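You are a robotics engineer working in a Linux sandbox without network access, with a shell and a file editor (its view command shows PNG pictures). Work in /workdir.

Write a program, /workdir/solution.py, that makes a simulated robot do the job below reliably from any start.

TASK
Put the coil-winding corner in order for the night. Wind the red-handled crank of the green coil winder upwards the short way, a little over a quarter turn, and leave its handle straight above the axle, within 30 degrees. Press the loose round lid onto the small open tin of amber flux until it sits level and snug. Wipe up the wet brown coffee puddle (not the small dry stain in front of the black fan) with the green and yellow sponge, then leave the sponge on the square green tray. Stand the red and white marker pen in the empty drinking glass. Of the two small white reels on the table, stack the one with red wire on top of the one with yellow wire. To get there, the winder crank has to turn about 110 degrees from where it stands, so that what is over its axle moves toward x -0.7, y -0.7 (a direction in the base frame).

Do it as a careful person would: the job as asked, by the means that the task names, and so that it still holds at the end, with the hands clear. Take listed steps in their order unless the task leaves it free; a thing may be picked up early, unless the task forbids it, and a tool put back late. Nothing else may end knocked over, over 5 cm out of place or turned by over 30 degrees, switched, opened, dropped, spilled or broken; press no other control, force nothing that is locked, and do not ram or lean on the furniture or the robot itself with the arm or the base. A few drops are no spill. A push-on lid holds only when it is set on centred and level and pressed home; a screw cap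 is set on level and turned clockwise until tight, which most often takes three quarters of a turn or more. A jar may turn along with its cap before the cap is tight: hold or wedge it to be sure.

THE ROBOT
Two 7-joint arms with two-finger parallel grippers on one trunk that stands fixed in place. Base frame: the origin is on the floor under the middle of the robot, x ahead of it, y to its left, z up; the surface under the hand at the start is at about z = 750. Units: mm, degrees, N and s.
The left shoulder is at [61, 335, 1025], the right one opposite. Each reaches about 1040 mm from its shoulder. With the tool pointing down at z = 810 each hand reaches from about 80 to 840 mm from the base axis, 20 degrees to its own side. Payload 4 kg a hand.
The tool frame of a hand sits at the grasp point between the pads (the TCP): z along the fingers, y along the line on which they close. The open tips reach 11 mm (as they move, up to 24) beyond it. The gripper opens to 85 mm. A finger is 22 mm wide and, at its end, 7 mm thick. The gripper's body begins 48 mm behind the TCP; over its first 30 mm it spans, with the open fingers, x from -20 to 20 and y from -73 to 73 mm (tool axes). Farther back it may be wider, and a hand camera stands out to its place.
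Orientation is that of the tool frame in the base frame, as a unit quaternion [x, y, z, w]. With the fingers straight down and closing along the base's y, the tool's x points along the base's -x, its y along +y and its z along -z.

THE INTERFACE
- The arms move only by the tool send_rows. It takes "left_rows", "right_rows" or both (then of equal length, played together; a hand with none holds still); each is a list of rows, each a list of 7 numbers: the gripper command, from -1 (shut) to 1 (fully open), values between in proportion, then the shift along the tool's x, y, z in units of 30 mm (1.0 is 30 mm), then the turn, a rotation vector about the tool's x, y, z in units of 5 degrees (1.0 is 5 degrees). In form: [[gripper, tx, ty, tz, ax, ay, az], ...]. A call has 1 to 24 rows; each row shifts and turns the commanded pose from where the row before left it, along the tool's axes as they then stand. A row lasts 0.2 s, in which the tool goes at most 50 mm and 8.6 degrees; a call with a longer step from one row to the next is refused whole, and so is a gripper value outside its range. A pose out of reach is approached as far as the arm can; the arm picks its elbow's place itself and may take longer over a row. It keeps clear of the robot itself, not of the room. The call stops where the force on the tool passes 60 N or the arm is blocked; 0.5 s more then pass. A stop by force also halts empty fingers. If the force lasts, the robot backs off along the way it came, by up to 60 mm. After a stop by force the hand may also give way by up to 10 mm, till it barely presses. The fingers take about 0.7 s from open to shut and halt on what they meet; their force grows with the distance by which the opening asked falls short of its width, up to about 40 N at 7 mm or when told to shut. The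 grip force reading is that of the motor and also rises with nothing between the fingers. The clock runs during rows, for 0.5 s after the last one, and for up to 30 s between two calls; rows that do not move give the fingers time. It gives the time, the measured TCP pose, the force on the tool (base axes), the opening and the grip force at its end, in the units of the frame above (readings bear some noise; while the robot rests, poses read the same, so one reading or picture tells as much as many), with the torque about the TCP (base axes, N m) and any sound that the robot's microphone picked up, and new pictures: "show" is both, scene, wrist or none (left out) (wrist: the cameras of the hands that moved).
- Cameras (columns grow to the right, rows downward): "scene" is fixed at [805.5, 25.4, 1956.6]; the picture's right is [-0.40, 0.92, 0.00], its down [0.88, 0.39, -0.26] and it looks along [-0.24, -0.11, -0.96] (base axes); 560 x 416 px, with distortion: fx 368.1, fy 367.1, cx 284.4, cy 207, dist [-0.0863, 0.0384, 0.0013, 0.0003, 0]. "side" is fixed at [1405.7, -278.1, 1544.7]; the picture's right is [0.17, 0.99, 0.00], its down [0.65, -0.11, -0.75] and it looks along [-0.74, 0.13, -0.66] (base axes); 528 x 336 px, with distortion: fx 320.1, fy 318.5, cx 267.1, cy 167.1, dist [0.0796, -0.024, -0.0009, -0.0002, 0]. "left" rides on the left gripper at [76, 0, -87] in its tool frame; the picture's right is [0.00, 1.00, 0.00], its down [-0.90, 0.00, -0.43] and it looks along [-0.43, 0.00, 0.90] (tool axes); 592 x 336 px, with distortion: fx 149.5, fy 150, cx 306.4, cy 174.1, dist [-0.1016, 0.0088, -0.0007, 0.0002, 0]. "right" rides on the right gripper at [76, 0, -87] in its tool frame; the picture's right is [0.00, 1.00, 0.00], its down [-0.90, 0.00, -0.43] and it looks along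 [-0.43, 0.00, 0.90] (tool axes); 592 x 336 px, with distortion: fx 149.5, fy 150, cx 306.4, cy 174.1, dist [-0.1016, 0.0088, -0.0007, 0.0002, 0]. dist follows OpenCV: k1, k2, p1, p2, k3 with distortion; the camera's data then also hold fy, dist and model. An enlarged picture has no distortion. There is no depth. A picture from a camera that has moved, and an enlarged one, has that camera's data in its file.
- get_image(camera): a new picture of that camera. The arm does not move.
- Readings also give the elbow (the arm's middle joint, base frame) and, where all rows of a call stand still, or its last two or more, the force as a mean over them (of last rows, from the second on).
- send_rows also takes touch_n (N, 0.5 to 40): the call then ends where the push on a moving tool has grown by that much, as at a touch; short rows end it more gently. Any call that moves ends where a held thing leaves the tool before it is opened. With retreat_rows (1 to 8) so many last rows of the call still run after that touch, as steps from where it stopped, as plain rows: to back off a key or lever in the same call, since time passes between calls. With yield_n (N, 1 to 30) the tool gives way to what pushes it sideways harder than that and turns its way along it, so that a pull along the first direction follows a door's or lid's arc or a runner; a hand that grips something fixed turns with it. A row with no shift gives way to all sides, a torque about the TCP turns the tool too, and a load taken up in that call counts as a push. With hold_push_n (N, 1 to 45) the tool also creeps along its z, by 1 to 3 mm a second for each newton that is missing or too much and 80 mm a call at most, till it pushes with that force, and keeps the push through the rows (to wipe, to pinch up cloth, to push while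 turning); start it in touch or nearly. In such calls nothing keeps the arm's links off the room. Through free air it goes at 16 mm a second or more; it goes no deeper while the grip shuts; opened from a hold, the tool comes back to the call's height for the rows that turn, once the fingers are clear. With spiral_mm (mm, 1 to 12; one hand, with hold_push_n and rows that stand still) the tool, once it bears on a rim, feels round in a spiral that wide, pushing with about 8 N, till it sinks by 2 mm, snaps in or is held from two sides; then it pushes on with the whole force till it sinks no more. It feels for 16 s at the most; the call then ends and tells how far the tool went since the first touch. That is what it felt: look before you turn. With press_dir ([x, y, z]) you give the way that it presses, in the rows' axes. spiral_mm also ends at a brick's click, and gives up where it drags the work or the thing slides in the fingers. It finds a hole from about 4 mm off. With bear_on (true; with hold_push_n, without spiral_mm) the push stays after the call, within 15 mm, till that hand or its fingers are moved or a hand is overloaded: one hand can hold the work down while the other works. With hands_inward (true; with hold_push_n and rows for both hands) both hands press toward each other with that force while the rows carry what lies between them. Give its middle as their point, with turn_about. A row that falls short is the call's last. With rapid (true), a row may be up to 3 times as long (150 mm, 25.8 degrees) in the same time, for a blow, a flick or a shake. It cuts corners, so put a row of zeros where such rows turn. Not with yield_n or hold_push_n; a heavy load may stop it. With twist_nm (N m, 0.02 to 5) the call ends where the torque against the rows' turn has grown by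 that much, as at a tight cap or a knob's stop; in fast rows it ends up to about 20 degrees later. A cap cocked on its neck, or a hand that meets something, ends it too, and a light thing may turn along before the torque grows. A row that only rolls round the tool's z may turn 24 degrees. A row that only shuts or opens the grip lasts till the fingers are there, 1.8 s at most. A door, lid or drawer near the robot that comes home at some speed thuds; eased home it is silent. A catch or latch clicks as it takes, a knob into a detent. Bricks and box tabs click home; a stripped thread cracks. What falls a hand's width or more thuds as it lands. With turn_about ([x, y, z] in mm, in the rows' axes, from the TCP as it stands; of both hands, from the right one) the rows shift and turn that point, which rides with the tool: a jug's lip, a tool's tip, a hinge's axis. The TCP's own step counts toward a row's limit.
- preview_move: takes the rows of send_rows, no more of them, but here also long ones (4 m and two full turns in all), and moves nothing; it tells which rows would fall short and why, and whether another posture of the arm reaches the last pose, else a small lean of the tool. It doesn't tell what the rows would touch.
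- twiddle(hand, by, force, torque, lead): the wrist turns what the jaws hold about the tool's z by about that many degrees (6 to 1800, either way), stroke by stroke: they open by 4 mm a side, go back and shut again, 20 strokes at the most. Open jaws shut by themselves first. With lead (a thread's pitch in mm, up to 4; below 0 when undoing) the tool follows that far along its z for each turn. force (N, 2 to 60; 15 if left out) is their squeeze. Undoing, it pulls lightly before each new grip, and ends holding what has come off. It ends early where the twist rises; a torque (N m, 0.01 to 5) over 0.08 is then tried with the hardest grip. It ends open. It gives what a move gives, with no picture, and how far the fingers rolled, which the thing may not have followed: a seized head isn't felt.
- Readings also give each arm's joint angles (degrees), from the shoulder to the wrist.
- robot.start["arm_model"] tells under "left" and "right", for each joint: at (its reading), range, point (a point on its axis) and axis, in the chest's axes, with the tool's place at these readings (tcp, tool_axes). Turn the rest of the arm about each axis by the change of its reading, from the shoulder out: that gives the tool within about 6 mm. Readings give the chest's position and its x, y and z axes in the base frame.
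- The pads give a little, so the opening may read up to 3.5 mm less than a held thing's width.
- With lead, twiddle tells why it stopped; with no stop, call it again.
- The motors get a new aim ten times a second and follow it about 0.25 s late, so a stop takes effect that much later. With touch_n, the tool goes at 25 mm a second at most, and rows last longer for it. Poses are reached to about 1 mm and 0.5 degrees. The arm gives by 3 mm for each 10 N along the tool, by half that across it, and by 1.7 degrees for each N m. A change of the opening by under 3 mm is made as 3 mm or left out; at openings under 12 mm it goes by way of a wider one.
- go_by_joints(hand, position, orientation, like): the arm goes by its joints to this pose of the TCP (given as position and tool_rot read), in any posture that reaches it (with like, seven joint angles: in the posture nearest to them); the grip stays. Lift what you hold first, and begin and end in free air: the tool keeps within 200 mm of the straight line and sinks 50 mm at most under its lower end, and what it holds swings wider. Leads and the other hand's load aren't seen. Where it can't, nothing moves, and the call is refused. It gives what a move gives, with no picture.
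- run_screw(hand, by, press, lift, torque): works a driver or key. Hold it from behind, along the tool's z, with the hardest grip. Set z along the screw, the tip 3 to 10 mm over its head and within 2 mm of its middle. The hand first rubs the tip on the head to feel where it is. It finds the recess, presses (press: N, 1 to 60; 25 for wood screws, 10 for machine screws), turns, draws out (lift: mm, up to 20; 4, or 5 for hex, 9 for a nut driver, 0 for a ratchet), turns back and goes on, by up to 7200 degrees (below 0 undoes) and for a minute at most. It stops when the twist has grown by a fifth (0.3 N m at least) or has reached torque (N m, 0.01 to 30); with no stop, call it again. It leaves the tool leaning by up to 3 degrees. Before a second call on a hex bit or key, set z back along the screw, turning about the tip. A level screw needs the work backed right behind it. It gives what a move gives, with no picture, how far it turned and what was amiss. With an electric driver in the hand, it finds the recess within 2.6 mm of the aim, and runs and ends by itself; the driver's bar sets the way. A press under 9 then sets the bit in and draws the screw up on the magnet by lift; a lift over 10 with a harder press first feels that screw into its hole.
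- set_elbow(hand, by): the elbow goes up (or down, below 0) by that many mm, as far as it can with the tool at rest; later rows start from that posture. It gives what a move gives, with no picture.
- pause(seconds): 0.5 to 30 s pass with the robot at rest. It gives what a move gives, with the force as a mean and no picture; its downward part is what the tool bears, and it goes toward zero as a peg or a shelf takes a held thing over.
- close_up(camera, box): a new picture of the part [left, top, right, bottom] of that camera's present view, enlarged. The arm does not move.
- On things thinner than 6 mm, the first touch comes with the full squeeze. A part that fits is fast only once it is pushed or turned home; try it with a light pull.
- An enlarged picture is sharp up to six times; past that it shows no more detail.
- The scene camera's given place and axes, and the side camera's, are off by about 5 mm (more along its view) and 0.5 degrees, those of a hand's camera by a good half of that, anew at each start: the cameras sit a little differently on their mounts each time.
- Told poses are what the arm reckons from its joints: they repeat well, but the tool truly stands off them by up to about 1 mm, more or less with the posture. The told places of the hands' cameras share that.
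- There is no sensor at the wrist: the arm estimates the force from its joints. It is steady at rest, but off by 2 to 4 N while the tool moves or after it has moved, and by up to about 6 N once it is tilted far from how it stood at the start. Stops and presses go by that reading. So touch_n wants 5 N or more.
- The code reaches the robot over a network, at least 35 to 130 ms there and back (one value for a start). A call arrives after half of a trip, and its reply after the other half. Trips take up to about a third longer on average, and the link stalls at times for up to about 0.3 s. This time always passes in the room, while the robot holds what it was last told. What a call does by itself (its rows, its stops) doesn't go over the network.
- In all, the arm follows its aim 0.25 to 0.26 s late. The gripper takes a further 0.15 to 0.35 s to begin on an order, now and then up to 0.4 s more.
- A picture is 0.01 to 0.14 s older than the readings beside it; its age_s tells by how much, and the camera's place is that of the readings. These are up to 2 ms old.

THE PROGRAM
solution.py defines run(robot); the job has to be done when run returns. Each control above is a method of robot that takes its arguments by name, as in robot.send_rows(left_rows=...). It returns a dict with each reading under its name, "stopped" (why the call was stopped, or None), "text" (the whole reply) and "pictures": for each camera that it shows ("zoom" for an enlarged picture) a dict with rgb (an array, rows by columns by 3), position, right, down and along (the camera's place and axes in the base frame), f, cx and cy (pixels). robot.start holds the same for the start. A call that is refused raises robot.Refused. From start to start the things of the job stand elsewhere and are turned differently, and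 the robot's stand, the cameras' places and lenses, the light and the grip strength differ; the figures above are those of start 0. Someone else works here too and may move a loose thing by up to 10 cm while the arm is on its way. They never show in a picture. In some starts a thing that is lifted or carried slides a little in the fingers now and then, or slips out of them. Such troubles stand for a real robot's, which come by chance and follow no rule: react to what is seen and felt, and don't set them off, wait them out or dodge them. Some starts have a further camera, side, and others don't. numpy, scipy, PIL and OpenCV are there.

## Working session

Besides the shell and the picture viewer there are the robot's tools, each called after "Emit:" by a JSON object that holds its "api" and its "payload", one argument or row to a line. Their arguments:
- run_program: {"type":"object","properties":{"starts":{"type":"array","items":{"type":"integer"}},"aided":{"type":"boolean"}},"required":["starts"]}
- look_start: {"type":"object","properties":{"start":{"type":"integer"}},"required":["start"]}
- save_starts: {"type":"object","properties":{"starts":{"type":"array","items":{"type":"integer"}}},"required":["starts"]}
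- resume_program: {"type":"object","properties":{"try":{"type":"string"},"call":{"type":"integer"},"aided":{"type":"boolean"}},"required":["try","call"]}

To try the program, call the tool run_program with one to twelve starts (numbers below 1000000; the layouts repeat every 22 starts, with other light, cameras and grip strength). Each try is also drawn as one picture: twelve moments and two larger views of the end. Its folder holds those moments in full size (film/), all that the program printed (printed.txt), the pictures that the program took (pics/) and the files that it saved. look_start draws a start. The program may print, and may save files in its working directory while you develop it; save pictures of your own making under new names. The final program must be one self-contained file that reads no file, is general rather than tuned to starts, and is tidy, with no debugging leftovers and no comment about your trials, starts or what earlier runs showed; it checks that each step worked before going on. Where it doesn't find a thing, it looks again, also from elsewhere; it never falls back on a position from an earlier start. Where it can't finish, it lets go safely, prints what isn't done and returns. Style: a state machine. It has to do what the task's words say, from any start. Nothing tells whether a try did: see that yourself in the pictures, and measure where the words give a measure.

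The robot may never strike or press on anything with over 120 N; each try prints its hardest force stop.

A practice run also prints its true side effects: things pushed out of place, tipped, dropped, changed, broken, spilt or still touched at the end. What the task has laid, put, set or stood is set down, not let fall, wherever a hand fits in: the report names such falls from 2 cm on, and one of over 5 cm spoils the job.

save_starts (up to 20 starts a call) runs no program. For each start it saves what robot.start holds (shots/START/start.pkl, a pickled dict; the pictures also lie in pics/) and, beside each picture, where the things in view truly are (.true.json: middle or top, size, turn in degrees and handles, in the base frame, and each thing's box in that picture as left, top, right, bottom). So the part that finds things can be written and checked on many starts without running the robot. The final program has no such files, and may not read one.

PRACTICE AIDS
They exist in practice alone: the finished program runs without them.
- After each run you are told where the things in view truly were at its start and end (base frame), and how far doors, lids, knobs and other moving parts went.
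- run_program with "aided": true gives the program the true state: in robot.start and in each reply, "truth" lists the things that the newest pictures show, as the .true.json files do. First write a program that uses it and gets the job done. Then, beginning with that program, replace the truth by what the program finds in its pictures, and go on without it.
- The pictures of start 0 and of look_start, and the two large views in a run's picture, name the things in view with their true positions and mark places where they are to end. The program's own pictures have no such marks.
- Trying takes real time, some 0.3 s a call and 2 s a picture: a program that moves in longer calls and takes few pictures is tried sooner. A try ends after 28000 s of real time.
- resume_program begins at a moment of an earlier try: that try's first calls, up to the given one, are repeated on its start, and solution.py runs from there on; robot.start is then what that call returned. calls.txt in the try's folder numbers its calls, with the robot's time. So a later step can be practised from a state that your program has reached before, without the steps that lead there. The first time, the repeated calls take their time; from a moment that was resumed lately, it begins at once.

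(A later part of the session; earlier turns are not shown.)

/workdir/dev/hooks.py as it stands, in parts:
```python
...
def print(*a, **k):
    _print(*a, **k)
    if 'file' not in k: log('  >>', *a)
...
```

Emit:
{"api": "run_program", "payload": {
  "starts": [48113,90377,135802,271829,314160,402771,577216,618034,707107,866026],
  "aided": false
}}

```text
start 48113: the program ran to its end; ended at 345 s after 250 calls; force stops 0; side effects: none; picture: runs/031_start48113/film.png
truly, at the start (base frame, mm): winder crank middle [525.0, 261.0, 839.0], turned to 70.0 degrees (shut 0.0, open 360.0); flux tin middle [516.0, -72.0, 761.0], turned -60.0 degrees; sponge middle [568.0, 21.0, 766.0]; pin tray middle [694.0, -238.0, 760.0], turned 106.0 degrees; marker pen middle [696.0, -394.0, 759.0], turned -47.0 degrees; rinsing glass middle [907.0, -403.0, 796.0], turned 102.0 degrees; wire reel middle [568.0, 203.0, 768.0], turned -97.0 degrees; wire reel middle [385.0, 340.0, 768.0], turned -68.0 degrees; counter reset button middle [505.0, 265.0, 876.0], slid to -0.0 (shut 0.0, open 2.0); flux tin lid middle [537.0, -169.0, 754.0], turned -45.0 degrees; copper wire spool middle [638.0, 296.0, 812.0], turned to 0.0 degrees (shut 0.0, open 360.0); fan rotor middle [733.0, 111.0, 842.0], turned to 0.0 degrees (shut 0.0, open 360.0); fume fan switch middle [698.0, 76.0, 780.0], turned to 8.0 degrees (shut 8.0, open -8.0); alcohol dispenser middle [580.0, 467.0, 793.0], turned -45.0 degrees; fume fan middle [725.0, 103.0, 829.0], turned -45.0 degrees; fume fan cord middle [699.0, 313.0, 762.0]
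truly, at the end (base frame, mm): winder crank middle [514.0, 250.0, 862.0], turned to 181.4 degrees (shut 0.0, open 360.0); flux tin middle [519.0, -71.0, 761.0], turned -60.0 degrees; sponge middle [692.0, -237.0, 768.0]; pin tray middle [693.0, -238.0, 760.0], turned 105.0 degrees; marker pen middle [903.0, -404.0, 829.0], turned 25.0 degrees; rinsing glass middle [907.0, -403.0, 796.0], turned 102.0 degrees; wire reel middle [366.0, 258.0, 804.0], turned -77.0 degrees; wire reel middle [367.0, 259.0, 768.0], turned -70.0 degrees; counter reset button middle [505.0, 265.0, 876.0], slid to -0.0 (shut 0.0, open 2.0); alcohol dispenser middle [580.0, 467.0, 793.0], turned -45.0 degrees; copper wire spool middle [638.0, 296.0, 812.0], turned to 25.5 degrees (shut 0.0, open 360.0); fume fan plug middle [720.0, 465.0, 795.0], turned -45.0 degrees
truly, parts that move: winder crank turns from 0 (shut) to 360 (open) degrees: 70 at the start, 70 to 181.4 on the way, 181.4 at the end; counter reset button slides from 0 (shut) to 2 (open) mm: -0 at the start, -0 to -0 on the way, -0 at the end; copper wire spool turns from 0 (shut) to 360 (open) degrees: 0 at the start, 0 to 25.5 on the way, 25.5 at the end; fan rotor turns from 0 (shut) to 360 (open) degrees: 0 at the start, 0 to 0 on the way, 0 at the end; fume fan switch turns from 8 (shut) to -8 (open) degrees: 8 at the start, 8 to 8 on the way, 8 at the end; soldering station heater switch turns from 8 (shut) to -8 (open) degrees: 8 at the start, 8 to 8 on the way, 8 at the end; heat dial turns from -120 (shut) to 120 (open) degrees: -60 at the start, -60 to -60 on the way, -60 at the end; soldering station power switch turns from 8 (shut) to -8 (open) degrees: 8 at the start, 8 to 8 on the way, 8 at the end

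start 90377: the program ran to its end; ended at 331 s after 248 calls; force stops 0; side effects: none; picture: runs/031_start90377/film.png
truly, at the start (base frame, mm): winder crank middle [490.0, 297.0, 839.0], turned to 70.0 degrees (shut 0.0, open 360.0); flux tin middle [461.0, -63.0, 761.0], turned -138.0 degrees; sponge middle [533.0, 34.0, 766.0]; pin tray middle [652.0, -179.0, 760.0], turned -2.0 degrees; marker pen middle [844.0, -389.0, 759.0], turned -3.0 degrees; rinsing glass middle [769.0, -252.0, 796.0], turned 132.0 degrees; wire reel middle [485.0, 188.0, 768.0], turned 30.0 degrees; wire reel middle [422.0, 424.0, 768.0], turned -100.0 degrees; counter reset button middle [470.0, 301.0, 876.0], slid to -0.0 (shut 0.0, open 2.0); copper wire spool middle [602.0, 331.0, 812.0], turned to 0.0 degrees (shut 0.0, open 360.0); fan rotor middle [697.0, 146.0, 842.0], turned to 0.0 degrees (shut 0.0, open 360.0); flux tin lid middle [502.0, -134.0, 754.0], turned -45.0 degrees; fume fan middle [689.0, 138.0, 829.0], turned -45.0 degrees; fume fan switch middle [663.0, 112.0, 780.0], turned to 8.0 degrees (shut 8.0, open -8.0); fume fan cord middle [663.0, 348.0, 762.0]; alcohol dispenser middle [544.0, 502.0, 793.0], turned -45.0 degrees
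truly, at the end (base frame, mm): winder crank middle [479.0, 286.0, 862.0], turned to 177.0 degrees (shut 0.0, open 360.0); flux tin middle [461.0, -63.0, 761.0], turned -139.0 degrees; sponge middle [651.0, -181.0, 768.0]; pin tray middle [651.0, -179.0, 760.0], turned -2.0 degrees; marker pen middle [764.0, -256.0, 829.0], turned 54.0 degrees; rinsing glass middle [769.0, -252.0, 796.0], turned 132.0 degrees; wire reel middle [422.0, 424.0, 804.0], turned -177.0 degrees; wire reel middle [422.0, 424.0, 768.0], turned -100.0 degrees; counter reset button middle [470.0, 301.0, 876.0], slid to -0.0 (shut 0.0, open 2.0); alcohol dispenser middle [544.0, 502.0, 793.0], turned -45.0 degrees; copper wire spool middle [602.0, 331.0, 812.0], turned to 24.2 degrees (shut 0.0, open 360.0); fume fan plug middle [685.0, 500.0, 795.0], turned -45.0 degrees; fume fan cord middle [663.0, 348.0, 762.0]; soldering station plug middle [750.0, 435.0, 795.0], turned -45.0 degrees
truly, parts that move: winder crank turns from 0 (shut) to 360 (open) degrees: 70 at the start, 69.9 to 177 on the way, 177 at the end; counter reset button slides from 0 (shut) to 2 (open) mm: -0 at the start, -0 to -0 on the way, -0 at the end; copper wire spool turns from 0 (shut) to 360 (open) degrees: 0 at the start, 0 to 24.2 on the way, 24.2 at the end; fan rotor turns from 0 (shut) to 360 (open) degrees: 0 at the start, 0 to 0 on the way, 0 at the end; fume fan switch turns from 8 (shut) to -8 (open) degrees: 8 at the start, 8 to 8 on the way, 8 at the end; soldering station heater switch turns from 8 (shut) to -8 (open) degrees: 8 at the start, 8 to 8 on the way, 8 at the end; heat dial turns from -120 (shut) to 120 (open) degrees: -60 at the start, -60 to -60 on the way, -60 at the end; soldering station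 power switch turns from 8 (shut) to -8 (open) degrees: 8 at the start, 8 to 8 on the way, 8 at the end

start 135802: the program ran to its end; ended at 288 s after 216 calls; force stops 0; side effects: none; picture: runs/031_start135802/film.png
truly, at the start (base frame, mm): winder crank middle [525.0, 261.0, 839.0], turned to 70.0 degrees (shut 0.0, open 360.0); flux tin middle [470.0, -120.0, 761.0], turned -91.0 degrees; sponge middle [564.0, 36.0, 766.0]; pin tray middle [671.0, -254.0, 760.0], turned 156.0 degrees; marker pen middle [771.0, -434.0, 759.0], turned 133.0 degrees; rinsing glass middle [844.0, -334.0, 796.0], turned 104.0 degrees; wire reel middle [619.0, 199.0, 768.0], turned -153.0 degrees; wire reel middle [404.0, 302.0, 768.0], turned -92.0 degrees; counter reset button middle [506.0, 265.0, 876.0], slid to -0.0 (shut 0.0, open 2.0); flux tin lid middle [537.0, -170.0, 754.0], turned -45.0 degrees; copper wire spool middle [638.0, 296.0, 812.0], turned to 0.0 degrees (shut 0.0, open 360.0); fume fan switch middle [698.0, 76.0, 780.0], turned to 8.0 degrees (shut 8.0, open -8.0)
truly, at the end (base frame, mm): winder crank middle [511.0, 247.0, 862.0], turned to 192.9 degrees (shut 0.0, open 360.0); flux tin middle [470.0, -120.0, 761.0], turned -91.0 degrees; sponge middle [670.0, -253.0, 768.0]; pin tray middle [669.0, -253.0, 760.0], turned 156.0 degrees; marker pen middle [845.0, -335.0, 829.0], turned 48.0 degrees; rinsing glass middle [844.0, -334.0, 796.0], turned 105.0 degrees; wire reel middle [405.0, 302.0, 804.0], turned 110.0 degrees; wire reel middle [404.0, 302.0, 768.0], turned -92.0 degrees; alcohol dispenser middle [580.0, 467.0, 793.0], turned -45.0 degrees; copper wire spool middle [638.0, 296.0, 812.0], turned to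 31.2 degrees (shut 0.0, open 360.0); fume fan plug middle [721.0, 465.0, 795.0], turned -45.0 degrees
truly, parts that move: winder crank turns from 0 (shut) to 360 (open) degrees: 70 at the start, 69.7 to 192.9 on the way, 192.9 at the end; counter reset button slides from 0 (shut) to 2 (open) mm: -0 at the start, -0 to -0 on the way, -0 at the end; copper wire spool turns from 0 (shut) to 360 (open) degrees: 0 at the start, 0 to 31.2 on the way, 31.2 at the end; fume fan switch turns from 8 (shut) to -8 (open) degrees: 8 at the start, 8 to 8 on the way, 8 at the end; fan rotor turns from 0 (shut) to 360 (open) degrees: 0 at the start, 0 to 0 on the way, 0 at the end; soldering station heater switch turns from 8 (shut) to -8 (open) degrees: 8 at the start, 8 to 8 on the way, 8 at the end; heat dial turns from -120 (shut) to 120 (open) degrees: -60 at the start, -60 to -60 on the way, -60 at the end; supply power switch turns from 8 (shut) to -8 (open) degrees: 8 at the start, 8 to 8 on the way, 8 at the end

start 271829: the program ran to its end; ended at 263 s after 201 calls; force stops 0; side effects: none; picture: runs/031_start271829/film.png
truly, at the start (base frame, mm): winder crank middle [525.0, 261.0, 839.0], turned to 70.0 degrees (shut 0.0, open 360.0); flux tin middle [585.0, -68.0, 761.0], turned -91.0 degrees; sponge middle [561.0, 37.0, 766.0]; pin tray middle [687.0, -220.0, 760.0], turned -157.0 degrees; marker pen middle [646.0, -348.0, 759.0], turned -52.0 degrees; rinsing glass middle [916.0, -468.0, 796.0], turned -34.0 degrees; wire reel middle [496.0, 105.0, 768.0], turned 35.0 degrees; wire reel middle [337.0, 234.0, 768.0], turned 98.0 degrees; counter reset button middle [505.0, 265.0, 876.0], slid to -0.0 (shut 0.0, open 2.0);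 copper wire spool middle [638.0, 296.0, 812.0], turned to 0.0 degrees (shut 0.0, open 360.0); flux tin lid middle [537.0, -169.0, 754.0], turned -45.0 degrees; fan rotor middle [733.0, 111.0, 842.0], turned to 0.0 degrees (shut 0.0, open 360.0); fume fan middle [725.0, 103.0, 829.0], turned -45.0 degrees; alcohol dispenser middle [580.0, 467.0, 793.0], turned -45.0 degrees
truly, at the end (base frame, mm): winder crank middle [515.0, 251.0, 862.0], turned to 175.4 degrees (shut 0.0, open 360.0); flux tin middle [585.0, -68.0, 761.0], turned -91.0 degrees; sponge middle [685.0, -221.0, 768.0]; pin tray middle [685.0, -220.0, 760.0], turned -157.0 degrees; marker pen middle [913.0, -468.0, 829.0], turned -40.0 degrees; rinsing glass middle [916.0, -468.0, 796.0], turned -34.0 degrees; wire reel middle [338.0, 235.0, 804.0], turned 77.0 degrees; wire reel middle [337.0, 234.0, 768.0], turned 98.0 degrees; counter reset button middle [505.0, 265.0, 876.0], slid to -0.0 (shut 0.0, open 2.0); alcohol dispenser middle [580.0, 467.0, 793.0], turned -45.0 degrees; copper wire spool middle [638.0, 296.0, 812.0], turned to 24.5 degrees (shut 0.0, open 360.0); fume fan plug middle [720.0, 465.0, 795.0], turned -45.0 degrees
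truly, parts that move: winder crank turns from 0 (shut) to 360 (open) degrees: 70 at the start, 69.9 to 175.4 on the way, 175.4 at the end; counter reset button slides from 0 (shut) to 2 (open) mm: -0 at the start, -0 to -0 on the way, -0 at the end; copper wire spool turns from 0 (shut) to 360 (open) degrees: 0 at the start, 0 to 24.5 on the way, 24.5 at the end; fan rotor turns from 0 (shut) to 360 (open) degrees: 0 at the start, 0 to 0 on the way, 0 at the end; fume fan switch turns from 8 (shut) to -8 (open) degrees: 8 at the start, 8 to 8 on the way, 8 at the end; soldering station heater switch turns from 8 (shut) to -8 (open) degrees: 8 at the start, 8 to 8 on the way, 8 at the end; heat dial turns from -120 (shut) to 120 (open) degrees: -60 at the start, -60 to -60 on the way, -60 at the end; volts dial turns from -120 (shut) to 120 (open) degrees: 0 at the start, 0 to 0 on the way, 0 at the end

start 314160: the program ran to its end; ended at 287 s after 220 calls; force stops 0; side effects: none; picture: runs/031_start314160/film.png
truly, at the start (base frame, mm): winder crank middle [525.0, 261.0, 839.0], turned to 70.0 degrees (shut 0.0, open 360.0); flux tin middle [451.0, -140.0, 761.0], turned -33.0 degrees; sponge middle [601.0, 54.0, 766.0]; pin tray middle [676.0, -225.0, 760.0], turned -116.0 degrees; marker pen middle [890.0, -480.0, 759.0], turned 2.0 degrees; rinsing glass middle [758.0, -380.0, 796.0], turned 26.0 degrees; wire reel middle [310.0, 38.0, 768.0], turned -20.0 degrees; wire reel middle [397.0, 218.0, 768.0], turned 58.0 degrees; counter reset button middle [505.0, 265.0, 876.0], slid to -0.0 (shut 0.0, open 2.0); flux tin lid middle [537.0, -169.0, 754.0], turned -45.0 degrees
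truly, at the end (base frame, mm): winder crank middle [514.0, 250.0, 862.0], turned to 178.9 degrees (shut 0.0, open 360.0); flux tin middle [452.0, -140.0, 761.0], turned -33.0 degrees; sponge middle [674.0, -224.0, 768.0]; pin tray middle [675.0, -224.0, 760.0], turned -116.0 degrees; marker pen middle [755.0, -384.0, 829.0], turned 54.0 degrees; rinsing glass middle [758.0, -380.0, 796.0], turned 26.0 degrees; wire reel middle [399.0, 219.0, 804.0], turned 44.0 degrees; wire reel middle [397.0, 218.0, 768.0], turned 58.0 degrees; counter reset button middle [505.0, 265.0, 876.0], slid to -0.0 (shut 0.0, open 2.0); alcohol dispenser middle [580.0, 467.0, 793.0], turned -45.0 degrees; copper wire spool middle [638.0, 296.0, 812.0], turned to 24.8 degrees (shut 0.0, open 360.0); fume fan plug middle [720.0, 465.0, 795.0], turned -45.0 degrees
truly, parts that move: winder crank turns from 0 (shut) to 360 (open) degrees: 70 at the start, 70 to 178.9 on the way, 178.9 at the end; counter reset button slides from 0 (shut) to 2 (open) mm: -0 at the start, -0 to -0 on the way, -0 at the end; copper wire spool turns from 0 (shut) to 360 (open) degrees: 0 at the start, 0 to 24.8 on the way, 24.8 at the end; fan rotor turns from 0 (shut) to 360 (open) degrees: 0 at the start, 0 to 0 on the way, 0 at the end; soldering station power switch turns from 8 (shut) to -8 (open) degrees: 8 at the start, 8 to 8 on the way, 8 at the end; fume fan switch turns from 8 (shut) to -8 (open) degrees: 8 at the start, 8 to 8 on the way, 8 at the end; soldering station heater switch turns from 8 (shut) to -8 (open) degrees: 8 at the start, 8 to 8 on the way, 8 at the end; heat dial turns from -120 (shut) to 120 (open) degrees: -60 at the start, -60 to -60 on the way, -60 at the end

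start 402771: the program ran to its end; ended at 314 s after 234 calls; force stops 0; side effects: none; picture: runs/031_start402771/film.png
truly, at the start (base frame, mm): winder crank middle [525.0, 261.0, 839.0], turned to 70.0 degrees (shut 0.0, open 360.0); flux tin middle [636.0, -126.0, 761.0], turned 106.0 degrees; sponge middle [552.0, 14.0, 766.0]; pin tray middle [662.0, -268.0, 760.0], turned 46.0 degrees; marker pen middle [799.0, -451.0, 759.0], turned -94.0 degrees; rinsing glass middle [893.0, -341.0, 796.0], turned 10.0 degrees; wire reel middle [285.0, 15.0, 768.0], turned -168.0 degrees; wire reel middle [428.0, 332.0, 768.0], turned -177.0 degrees; counter reset button middle [505.0, 265.0, 876.0], slid to -0.0 (shut 0.0, open 2.0); flux tin lid middle [537.0, -169.0, 754.0], turned -45.0 degrees; copper wire spool middle [638.0, 296.0, 812.0], turned to 0.0 degrees (shut 0.0, open 360.0); fan rotor middle [733.0, 111.0, 842.0], turned to 0.0 degrees (shut 0.0, open 360.0); fume fan switch middle [698.0, 76.0, 780.0], turned to 8.0 degrees (shut 8.0, open -8.0); fume fan middle [725.0, 103.0, 829.0], turned -45.0 degrees
truly, at the end (base frame, mm): winder crank middle [514.0, 250.0, 862.0], turned to 177.4 degrees (shut 0.0, open 360.0); flux tin middle [637.0, -127.0, 761.0], turned 106.0 degrees; sponge middle [662.0, -270.0, 768.0]; pin tray middle [661.0, -269.0, 760.0], turned 46.0 degrees; marker pen middle [893.0, -341.0, 829.0], turned 40.0 degrees; rinsing glass middle [893.0, -341.0, 796.0], turned 10.0 degrees; wire reel middle [427.0, 334.0, 804.0], turned -87.0 degrees; wire reel middle [428.0, 332.0, 768.0], turned -177.0 degrees; counter reset button middle [505.0, 265.0, 876.0], slid to -0.0 (shut 0.0, open 2.0); alcohol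 dispenser middle [580.0, 467.0, 793.0], turned -45.0 degrees; copper wire spool middle [638.0, 296.0, 812.0], turned to 25.1 degrees (shut 0.0, open 360.0); fume fan plug middle [720.0, 465.0, 795.0], turned -45.0 degrees
truly, parts that move: winder crank turns from 0 (shut) to 360 (open) degrees: 70 at the start, 69.8 to 177.4 on the way, 177.4 at the end; counter reset button slides from 0 (shut) to 2 (open) mm: -0 at the start, -0 to -0 on the way, -0 at the end; copper wire spool turns from 0 (shut) to 360 (open) degrees: 0 at the start, 0 to 25.1 on the way, 25.1 at the end; fan rotor turns from 0 (shut) to 360 (open) degrees: 0 at the start, 0 to 0 on the way, 0 at the end; fume fan switch turns from 8 (shut) to -8 (open) degrees: 8 at the start, 8 to 8 on the way, 8 at the end; soldering station heater switch turns from 8 (shut) to -8 (open) degrees: 8 at the start, 8 to 8 on the way, 8 at the end; heat dial turns from -120 (shut) to 120 (open) degrees: -60 at the start, -60 to -60 on the way, -60 at the end; volts dial turns from -120 (shut) to 120 (open) degrees: 0 at the start, 0 to 0 on the way, 0 at the end
TAKE_REEL: the red reel slipped out of the fingers

start 577216: the program ran to its end; ended at 316 s after 232 calls; force stops 0; side effects: none; picture: runs/031_start577216/film.png
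truly, at the start (base frame, mm): winder crank middle [561.0, 296.0, 839.0], turned to 70.0 degrees (shut 0.0, open 360.0); flux tin middle [706.0, -292.0, 761.0], turned 162.0 degrees; sponge middle [587.0, 49.0, 766.0]; pin tray middle [730.0, -153.0, 760.0], turned -159.0 degrees; marker pen middle [885.0, -460.0, 759.0], turned 60.0 degrees; rinsing glass middle [878.0, -301.0, 796.0], turned -110.0 degrees; wire reel middle [395.0, 93.0, 768.0], turned -73.0 degrees; wire reel middle [496.0, 207.0, 768.0], turned 123.0 degrees; flux tin lid middle [573.0, -134.0, 754.0], turned -45.0 degrees; counter reset button middle [541.0, 301.0, 876.0], slid to -0.0 (shut 0.0, open 2.0)
truly, at the end (base frame, mm): winder crank middle [550.0, 286.0, 862.0], turned to 175.0 degrees (shut 0.0, open 360.0); flux tin middle [708.0, -292.0, 761.0], turned 162.0 degrees; sponge middle [729.0, -154.0, 768.0]; pin tray middle [729.0, -154.0, 760.0], turned -159.0 degrees; marker pen middle [877.0, -301.0, 829.0], turned -65.0 degrees; rinsing glass middle [878.0, -301.0, 796.0], turned -110.0 degrees; wire reel middle [497.0, 208.0, 804.0], turned -11.0 degrees; wire reel middle [496.0, 207.0, 768.0], turned 123.0 degrees; counter reset button middle [541.0, 301.0, 876.0], slid to -0.0 (shut 0.0, open 2.0); alcohol dispenser middle [615.0, 502.0, 793.0], turned -45.0 degrees; copper wire spool middle [673.0, 331.0, 812.0], turned to 24.7 degrees (shut 0.0, open 360.0); fume fan plug middle [756.0, 500.0, 795.0], turned -45.0 degrees
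truly, parts that move: winder crank turns from 0 (shut) to 360 (open) degrees: 70 at the start, 70 to 175 on the way, 175 at the end; counter reset button slides from 0 (shut) to 2 (open) mm: -0 at the start, -0 to -0 on the way, -0 at the end; copper wire spool turns from 0 (shut) to 360 (open) degrees: 0 at the start, 0 to 24.7 on the way, 24.7 at the end; fan rotor turns from 0 (shut) to 360 (open) degrees: 0 at the start, 0 to 0 on the way, 0 at the end; fume fan switch turns from 8 (shut) to -8 (open) degrees: 8 at the start, 8 to 8 on the way, 8 at the end; soldering station heater switch turns from 8 (shut) to -8 (open) degrees: 8 at the start, 8 to 8 on the way, 8 at the end; heat dial turns from -120 (shut) to 120 (open) degrees: -60 at the start, -60 to -60 on the way, -60 at the end; supply power switch turns from 8 (shut) to -8 (open) degrees: 8 at the start, 8 to 8 on the way, 8 at the end

start 618034: the program ran to its end; ended at 307 s after 241 calls; force stops 0; side effects: none; picture: runs/031_start618034/film.png
truly, at the start (base frame, mm): winder crank middle [525.0, 261.0, 839.0], turned to 70.0 degrees (shut 0.0, open 360.0); flux tin middle [727.0, -176.0, 761.0], turned 129.0 degrees; sponge middle [556.0, -9.0, 766.0]; pin tray middle [613.0, -276.0, 760.0], turned 175.0 degrees; marker pen middle [759.0, -370.0, 759.0], turned -10.0 degrees; rinsing glass middle [912.0, -449.0, 796.0], turned -156.0 degrees; wire reel middle [330.0, 64.0, 768.0], turned 116.0 degrees; wire reel middle [407.0, 180.0, 768.0], turned -69.0 degrees; counter reset button middle [505.0, 265.0, 876.0], slid to -0.0 (shut 0.0, open 2.0); flux tin lid middle [537.0, -169.0, 754.0], turned -45.0 degrees; copper wire spool middle [638.0, 296.0,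 812.0], turned to 0.0 degrees (shut 0.0, open 360.0); fan rotor middle [733.0, 111.0, 842.0], turned to 0.0 degrees (shut 0.0, open 360.0); fume fan switch middle [698.0, 76.0, 780.0], turned to 8.0 degrees (shut 8.0, open -8.0); fume fan middle [725.0, 103.0, 829.0], turned -45.0 degrees; soldering iron cord middle [768.0, -115.0, 757.0]; soldering station heater switch middle [807.0, -25.0, 829.0], turned to 8.0 degrees (shut 8.0, open -8.0)
truly, at the end (base frame, mm): winder crank middle [515.0, 251.0, 862.0], turned to 175.7 degrees (shut 0.0, open 360.0); flux tin middle [729.0, -176.0, 761.0], turned 129.0 degrees; sponge middle [612.0, -274.0, 768.0]; pin tray middle [612.0, -276.0, 760.0], turned 175.0 degrees; marker pen middle [910.0, -443.0, 829.0], turned -54.0 degrees; rinsing glass middle [912.0, -449.0, 796.0], turned -156.0 degrees; wire reel middle [407.0, 180.0, 804.0], turned 150.0 degrees; wire reel middle [407.0, 180.0, 768.0], turned -69.0 degrees; counter reset button middle [505.0, 265.0, 876.0], slid to -0.0 (shut 0.0, open 2.0); alcohol dispenser middle [580.0, 467.0, 793.0], turned -45.0 degrees; copper wire spool middle [638.0, 296.0, 812.0], turned to 24.6 degrees (shut 0.0, open 360.0); fume fan plug middle [720.0, 465.0, 795.0], turned -45.0 degrees
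truly, parts that move: winder crank turns from 0 (shut) to 360 (open) degrees: 70 at the start, 70 to 175.7 on the way, 175.7 at the end; counter reset button slides from 0 (shut) to 2 (open) mm: -0 at the start, -0 to -0 on the way, -0 at the end; copper wire spool turns from 0 (shut) to 360 (open) degrees: 0 at the start, 0 to 24.6 on the way, 24.6 at the end; fan rotor turns from 0 (shut) to 360 (open) degrees: 0 at the start, 0 to 0 on the way, 0 at the end; fume fan switch turns from 8 (shut) to -8 (open) degrees: 8 at the start, 8 to 8 on the way, 8 at the end; soldering station heater switch turns from 8 (shut) to -8 (open) degrees: 8 at the start, 8 to 8 on the way, 8 at the end; heat dial turns from -120 (shut) to 120 (open) degrees: -60 at the start, -60 to -60 on the way, -60 at the end; soldering station power switch turns from 8 (shut) to -8 (open) degrees: 8 at the start, 8 to 8 on the way, 8 at the end

start 707107: the program ran to its end; ended at 333 s after 245 calls; force stops 0; side effects: none; picture: runs/031_start707107/film.png
truly, at the start (base frame, mm): winder crank middle [606.0, -187.0, 839.0], turned to 70.0 degrees (shut 0.0, open 360.0); flux tin middle [438.0, -500.0, 761.0], turned 41.0 degrees; sponge middle [490.0, -392.0, 766.0]; pin tray middle [385.0, -630.0, 760.0], turned -90.0 degrees; marker pen middle [334.0, -1024.0, 759.0], turned 149.0 degrees; rinsing glass middle [409.0, -844.0, 796.0], turned 114.0 degrees; wire reel middle [503.0, -224.0, 768.0], turned -24.0 degrees; wire reel middle [388.0, -162.0, 768.0], turned -12.0 degrees; counter reset button middle [595.0, -170.0, 876.0], slid to -0.0 (shut 0.0, open 2.0); soldering station heater switch middle [603.0, -588.0, 829.0], turned to 8.0 degrees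 (shut 8.0, open -8.0); heat dial middle [605.0, -642.0, 834.0], turned to -60.0 degrees (shut -120.0, open 120.0); fan rotor middle [646.0, -440.0, 842.0], turned to 0.0 degrees (shut 0.0, open 360.0); soldering station power switch middle [576.0, -592.0, 786.0], turned to 8.0 degrees (shut 8.0, open -8.0); soldering iron cord middle [511.0, -625.0, 757.0]; fume fan switch middle [598.0, -440.0, 780.0], turned to 8.0 degrees (shut 8.0, open -8.0); fume fan middle [635.0, -440.0, 829.0], turned -90.0 degrees
truly, at the end (base frame, mm): winder crank middle [590.0, -187.0, 862.0], turned to 180.4 degrees (shut 0.0, open 360.0); flux tin middle [438.0, -500.0, 761.0], turned 41.0 degrees; sponge middle [385.0, -629.0, 768.0]; pin tray middle [385.0, -629.0, 760.0], turned -90.0 degrees; marker pen middle [410.0, -846.0, 829.0], turned -12.0 degrees; rinsing glass middle [409.0, -844.0, 796.0], turned 114.0 degrees; wire reel middle [388.0, -163.0, 804.0], turned -1.0 degrees; wire reel middle [388.0, -162.0, 768.0], turned -12.0 degrees; flux tin lid middle [438.0, -500.0, 771.0], turned -91.0 degrees; soldering station heater switch middle [603.0, -588.0, 829.0], turned to 8.0 degrees (shut 8.0, open -8.0); fan rotor middle [646.0, -440.0, 842.0], turned to 0.0 degrees (shut 0.0, open 360.0); heat dial middle [605.0, -642.0, 834.0], turned to -60.0 degrees (shut -120.0, open 120.0); soldering station power switch middle [576.0, -592.0, 786.0], turned to 8.0 degrees (shut 8.0, open -8.0); fume fan switch middle [598.0, -440.0, 780.0], turned to 8.0 degrees (shut 8.0, open -8.0); soldering iron cord middle [511.0, -625.0, 757.0]; fume fan middle [635.0, -440.0, 829.0], turned -90.0 degrees
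truly, parts that move: winder crank turns from 0 (shut) to 360 (open) degrees: 70 at the start, 70 to 180.4 on the way, 180.4 at the end; counter reset button slides from 0 (shut) to 2 (open) mm: -0 at the start, -0 to -0 on the way, -0 at the end; soldering station heater switch turns from 8 (shut) to -8 (open) degrees: 8 at the start, 8 to 8 on the way, 8 at the end; heat dial turns from -120 (shut) to 120 (open) degrees: -60 at the start, -60 to -60 on the way, -60 at the end; fan rotor turns from 0 (shut) to 360 (open) degrees: 0 at the start, 0 to 0 on the way, 0 at the end; soldering station power switch turns from 8 (shut) to -8 (open) degrees: 8 at the start, 8 to 8 on the way, 8 at the end; fume fan switch turns from 8 (shut) to -8 (open) degrees: 8 at the start, 8 to 8 on the way, 8 at the end; copper wire spool turns from 0 (shut) to 360 (open) degrees: 0 at the start, 0 to 26.7 on the way, 26.7 at the end

start 866026: the program ran to its end; ended at 279 s after 217 calls; force stops 0; side effects: none; picture: runs/031_start866026/film.png
truly, at the start (base frame, mm): winder crank middle [525.0, 261.0, 839.0], turned to 70.0 degrees (shut 0.0, open 360.0); flux tin middle [470.0, -120.0, 761.0], turned -91.0 degrees; sponge middle [564.0, 36.0, 766.0]; pin tray middle [671.0, -254.0, 760.0], turned 156.0 degrees; marker pen middle [771.0, -434.0, 759.0], turned 133.0 degrees; rinsing glass middle [844.0, -334.0, 796.0], turned 105.0 degrees; wire reel middle [619.0, 200.0, 768.0], turned -153.0 degrees; wire reel middle [404.0, 302.0, 768.0], turned -91.0 degrees; counter reset button middle [505.0, 265.0, 876.0], slid to -0.0 (shut 0.0, open 2.0); copper wire spool middle [638.0, 296.0, 812.0], turned to 0.0 degrees (shut 0.0, open 360.0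); flux tin lid middle [537.0, -169.0, 754.0], turned -45.0 degrees; alcohol dispenser middle [580.0, 467.0, 793.0], turned -45.0 degrees; fan rotor middle [733.0, 111.0, 842.0], turned to 0.0 degrees (shut 0.0, open 360.0); fume fan cord middle [699.0, 313.0, 762.0]; fume fan middle [725.0, 103.0, 829.0], turned -45.0 degrees; fume fan plug middle [720.0, 465.0, 795.0], turned -45.0 degrees
truly, at the end (base frame, mm): winder crank middle [513.0, 249.0, 862.0], turned to 184.8 degrees (shut 0.0, open 360.0); flux tin middle [470.0, -120.0, 761.0], turned -91.0 degrees; sponge middle [669.0, -252.0, 768.0]; pin tray middle [669.0, -253.0, 760.0], turned 156.0 degrees; marker pen middle [844.0, -336.0, 829.0], turned -41.0 degrees; rinsing glass middle [844.0, -334.0, 796.0], turned 105.0 degrees; wire reel middle [403.0, 303.0, 804.0], turned 137.0 degrees; wire reel middle [404.0, 302.0, 768.0], turned -91.0 degrees; counter reset button middle [505.0, 265.0, 876.0], slid to -0.0 (shut 0.0, open 2.0); alcohol dispenser middle [580.0, 467.0, 793.0], turned -45.0 degrees; copper wire spool middle [638.0, 296.0, 812.0], turned to 27.9 degrees (shut 0.0, open 360.0); fume fan plug middle [720.0, 465.0, 795.0], turned -45.0 degrees
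truly, parts that move: winder crank turns from 0 (shut) to 360 (open) degrees: 70 at the start, 69.8 to 184.8 on the way, 184.8 at the end; counter reset button slides from 0 (shut) to 2 (open) mm: -0 at the start, -0 to -0 on the way, -0 at the end; copper wire spool turns from 0 (shut) to 360 (open) degrees: 0 at the start, 0 to 27.9 on the way, 27.9 at the end; fan rotor turns from 0 (shut) to 360 (open) degrees: 0 at the start, 0 to 0 on the way, 0 at the end; fume fan switch turns from 8 (shut) to -8 (open) degrees: 8 at the start, 8 to 8 on the way, 8 at the end; soldering station heater switch turns from 8 (shut) to -8 (open) degrees: 8 at the start, 8 to 8 on the way, 8 at the end; heat dial turns from -120 (shut) to 120 (open) degrees: -60 at the start, -60 to -60 on the way, -60 at the end; supply power switch turns from 8 (shut) to -8 (open) degrees: 8 at the start, 8 to 8 on the way, 8 at the end
```

```bash
cd /workdir/dev; cat endview.py | head -60; for d in /workdir/runs/031_*; do echo "== $d"; cat $d/printed.txt; done; python3 endview.py 031 all
```

```text
"""python3 endview.py RUN [all]: top-down views of the work area from the first and the last scene survey of each try"""
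import sys, glob, json, re, numpy as np, cv2, build, truth
C = build.core()
def surveys(d):
    out, cur = [], []
    for f in sorted(glob.glob(d + '/pics/*_zoom.json')):
        j = json.load(open(f))
        if j['position'][2] > 1500 and j['f'] < 1700: cur.append((f, j))
        elif cur: out.append(cur); cur = []
    return [s for s in out + [cur] if len(s) >= 3]
def ortho(s, w, step=1.75):
    u, v = np.meshgrid(np.arange(-370, 130, step), np.arange(-900, 170, step), indexing='ij')
    P = w.p + u[..., None] * w.R[:, 0] + v[..., None] * w.R[:, 1] + [0, 0, 12]
    out = np.zeros(u.shape + (3,), np.uint8)
    for f, j in s:
        im = cv2.imread(f[:-4] + 'png'); L = (P - j['position']) @ np.array([j['right'], j['down'], j['along']]).T
        x, y = (j['cx'] + j['f'] * L[..., 0] / L[..., 2]).astype('f'), (j['cy'] + j['f'] * L[..., 1] / L[..., 2]).astype('f')
        ok = (x > 1) & (y > 1) & (x < im.shape[1] - 2) & (y < im.shape[0] - 2)
        out[ok] = cv2.remap(im, x, y, cv2.INTER_CUBIC)[ok]
    return out
tiles = []
for d in sorted(x for p in sys.argv[1].split(',') for x in glob.glob(f'/workdir/runs/{p}*')):
    n = int(re.search(r'start(\d+)', d)[1]); w = truth.layout(C, n)['winder']; S = surveys(d)
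    for s in (S if len(sys.argv) > 2 else S[-1:]):
        t = ortho(s, w); cv2.putText(t, f"{n} {s[0][0].split('/')[-1][:3]}", (4, 16), 0, 0.55, (0, 255, 255), 2); tiles.append(t)
while len(tiles) % 2: tiles.append(0 * tiles[0])
cv2.imwrite('/workdir/view/z.png', np.vstack([np.hstack(tiles[i:i + 2]) for i in range(0, len(tiles), 2)]))
== /workdir/runs/031_start135802
== /workdir/runs/031_start271829
== /workdir/runs/031_start314160
== /workdir/runs/031_start402771
TAKE_REEL: the red reel slipped out of the fingers
== /workdir/runs/031_start48113
== /workdir/runs/031_start577216
== /workdir/runs/031_start618034
== /workdir/runs/031_start707107
== /workdir/runs/031_start866026
== /workdir/runs/031_start90377
```

```bash
cd /workdir; ls runs/031_start48113 | head; ls runs/031_start48113/pics | wc -l; cat dev/picsheet.py; tail -70 runs/031_start48113/calls.txt | cut -c1-160
```

```text
calls.txt
film
film.png
pics
printed.txt
solution.py
198
import glob, json, cv2, numpy as np, sys
d,a,b=sys.argv[1],int(sys.argv[2]),int(sys.argv[3]); W=int(sys.argv[4]) if len(sys.argv)>4 else 320; cols=1280//W
T=[]
for f in sorted(glob.glob(f'/workdir/runs/{d}/pics/*_zoom.json')):
    k=int(f[-13:-10]); j=json.load(open(f))
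    if a<=k<=b and j['position'][2]<1500:
        print(k,np.round(j['position']).astype(int).tolist(),end='; ')
        im=cv2.imread(f[:-4]+'png'); im=cv2.resize(im,(W,W*336//592),interpolation=cv2.INTER_AREA); cv2.putText(im,str(k),(4,18),0,0.6,(0,255,255),2); T.append(im)
while len(T)%cols: T.append(0*T[0])
cv2.imwrite('/workdir/view/z.png',np.vstack([np.hstack(T[i:i+cols]) for i in range(0,len(T),cols)]))
181 232.1 s send_rows
182 232.2 s close_up
183 232.7 s preview_move
184 235.8 s send_rows
185 235.9 s close_up
186 236.4 s preview_move
187 242.0 s send_rows
188 242.9 s send_rows
189 243.0 s close_up
190 243.3 s close_up
191 244.2 s send_rows
192 248.9 s send_rows
193 254.3 s send_rows
194 256.0 s send_rows
195 257.4 s send_rows
196 259.6 s send_rows
197 259.8 s preview_move
198 265.2 s send_rows
199 267.0 s send_rows
200 267.1 s close_up
201 268.0 s preview_move
202 273.4 s send_rows
203 274.3 s send_rows
204 274.4 s close_up
205 274.8 s preview_move
206 280.2 s send_rows
207 281.3 s send_rows
208 282.1 s send_rows
209 282.2 s preview_move
210 286.0 s send_rows
211 286.2 s close_up
212 286.5 s close_up
213 287.4 s close_up
214 287.9 s preview_move
215 293.3 s send_rows
216 294.9 s send_rows
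217 295.1 s close_up
218 307.8 s send_rows
219 307.9 s preview_move
220 310.9 s send_rows
221 311.1 s close_up
222 313.0 s send_rows
223 313.1 s close_up
224 314.2 s send_rows
225 316.6 s send_rows
226 318.1 s send_rows
227 320.5 s send_rows
228 320.6 s close_up
229 322.2 s preview_move
230 326.8 s send_rows
231 326.9 s close_up
232 327.7 s preview_move
233 328.9 s send_rows
234 329.0 s close_up
235 329.3 s close_up
236 331.0 s send_rows
237 333.4 s send_rows
238 334.6 s send_rows
239 336.8 s send_rows
240 337.0 s preview_move
241 340.4 s send_rows
242 340.6 s close_up
243 340.9 s preview_move
244 344.0 s send_rows
245 344.1 s close_up
246 344.3 s close_up
247 344.4 s close_up
248 344.6 s close_up
249 344.7 s close_up
250 344.8 s close_up
```

```bash
cd /workdir/dev; python3 endview.py 031; python3 -c "
import cv2; print(cv2.imread('/workdir/view/z.png').shape)"
```

```text
(1430, 1224, 3)
```

View /workdir/view/z.png

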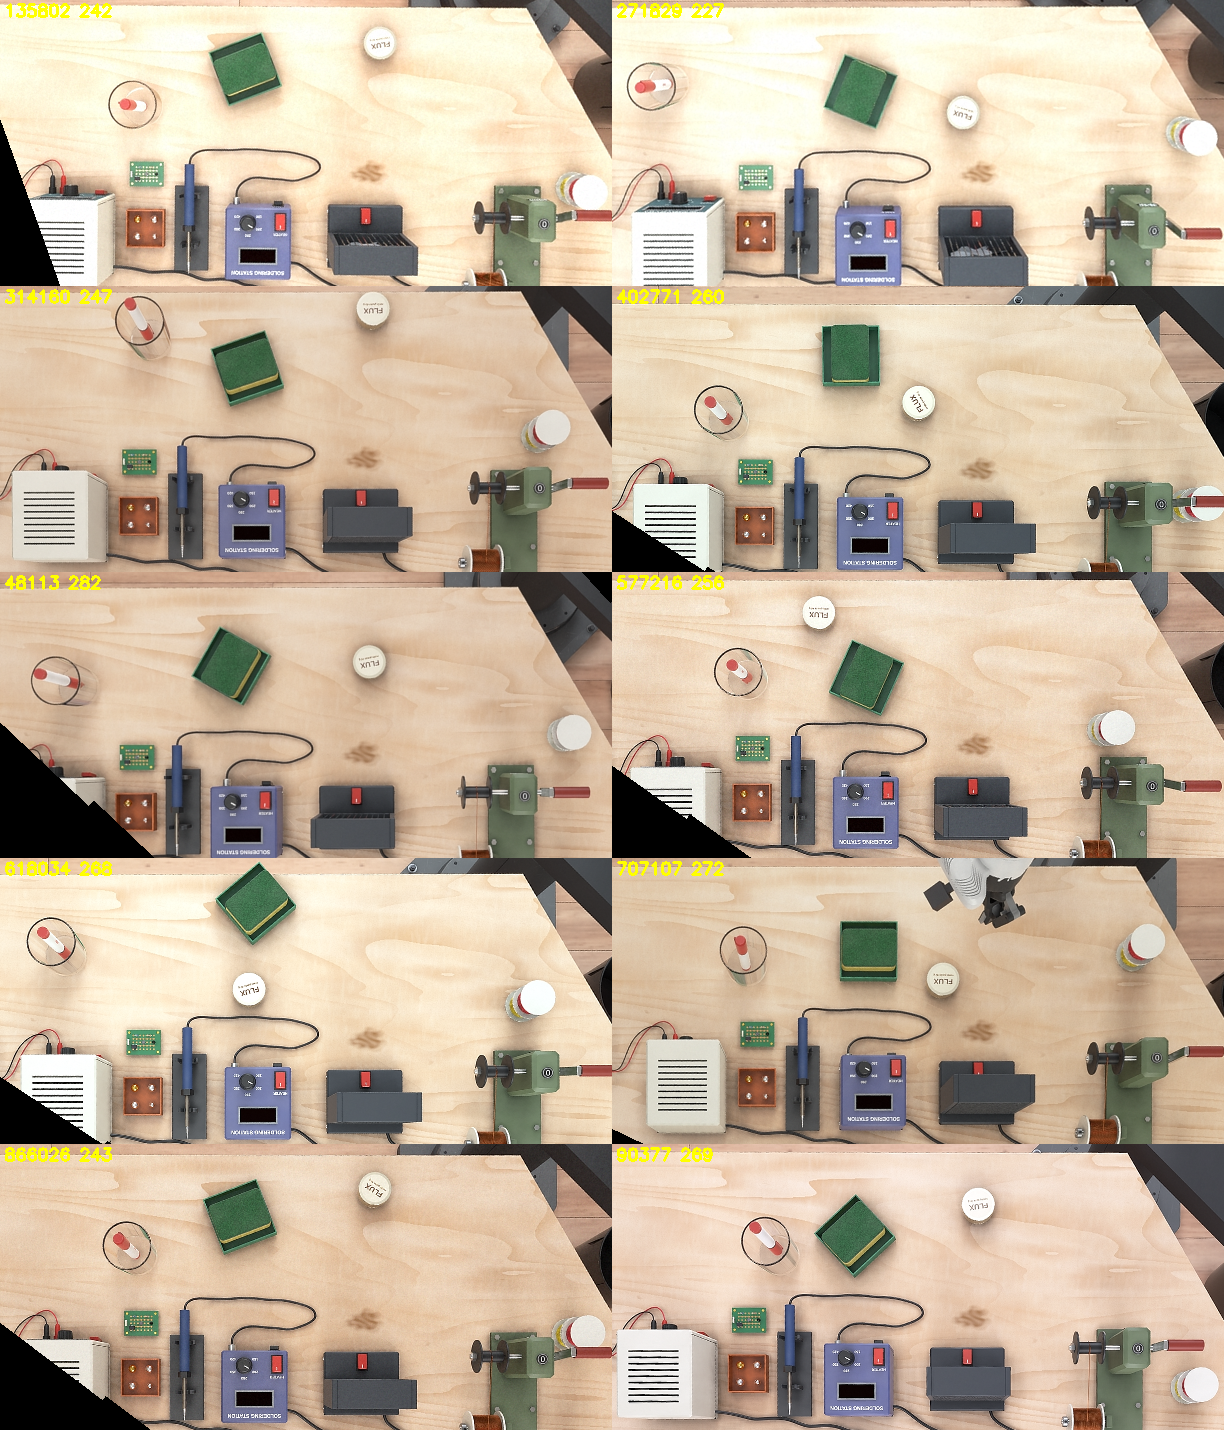

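```bash
cd /workdir/dev; python3 picsheet.py 031_start48113 225 282 320; cp /workdir/view/z.png /workdir/view/a.png; echo; python3 picsheet.py 031_start135802 190 242 320; cp /workdir/view/z.png /workdir/view/b.png; echo; sed -n '165,216p' /workdir/runs/031_start135802/calls.txt | tr '\n' ';'
```

```text
233 [883, -404, 1076]; 237 [459, 86, 963]; 245 [384, 474, 926]; 246 [384, 474, 926]; 247 [384, 474, 926]; 251 [433, 145, 928]; 257 [558, 12, 844]; 259 [558, 52, 812]; 264 [558, 19, 812]; 267 [393, 168, 893]; 271 [403, 141, 844]; 272 [403, 141, 844]; 279 [433, 220, 998]; 
196 [853, -329, 1089]; 201 [301, 243, 962]; 209 [691, 325, 962]; 214 [583, 247, 969]; 216 [583, 248, 917]; 221 [581, 248, 902]; 226 [414, 304, 968]; 229 [441, 272, 938]; 230 [441, 272, 939]; 239 [408, 306, 998]; 
165 221.7 s send_rows;166 221.8 s close_up;167 222.5 s preview_move;168 227.9 s send_rows;169 230.1 s send_rows;170 231.0 s send_rows;171 231.1 s close_up;172 231.7 s preview_move;173 237.3 s send_rows;174 239.1 s send_rows;175 240.0 s send_rows;176 240.2 s preview_move;177 245.0 s send_rows;178 245.1 s close_up;179 247.7 s send_rows;180 247.9 s preview_move;181 251.5 s send_rows;182 251.6 s close_up;183 253.5 s send_rows;184 253.6 s close_up;185 254.7 s send_rows;186 257.1 s send_rows;187 258.6 s send_rows;188 259.6 s send_rows;189 259.7 s close_up;190 261.1 s preview_move;191 266.5 s send_rows;192 268.3 s send_rows;193 268.4 s close_up;194 269.1 s preview_move;195 270.4 s send_rows;196 270.5 s close_up;197 270.8 s close_up;198 273.4 s send_rows;199 274.3 s send_rows;200 277.2 s send_rows;201 278.5 s send_rows;202 280.7 s send_rows;203 281.1 s preview_move;204 282.9 s send_rows;205 283.1 s close_up;206 283.4 s preview_move;207 286.4 s send_rows;208 286.6 s close_up;209 286.7 s close_up;210 286.9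 s close_up;211 287.0 s close_up;212 287.2 s close_up;213 287.3 s close_up;214 287.5 s close_up;215 287.6 s close_up;216 287.8 s close_up;
```

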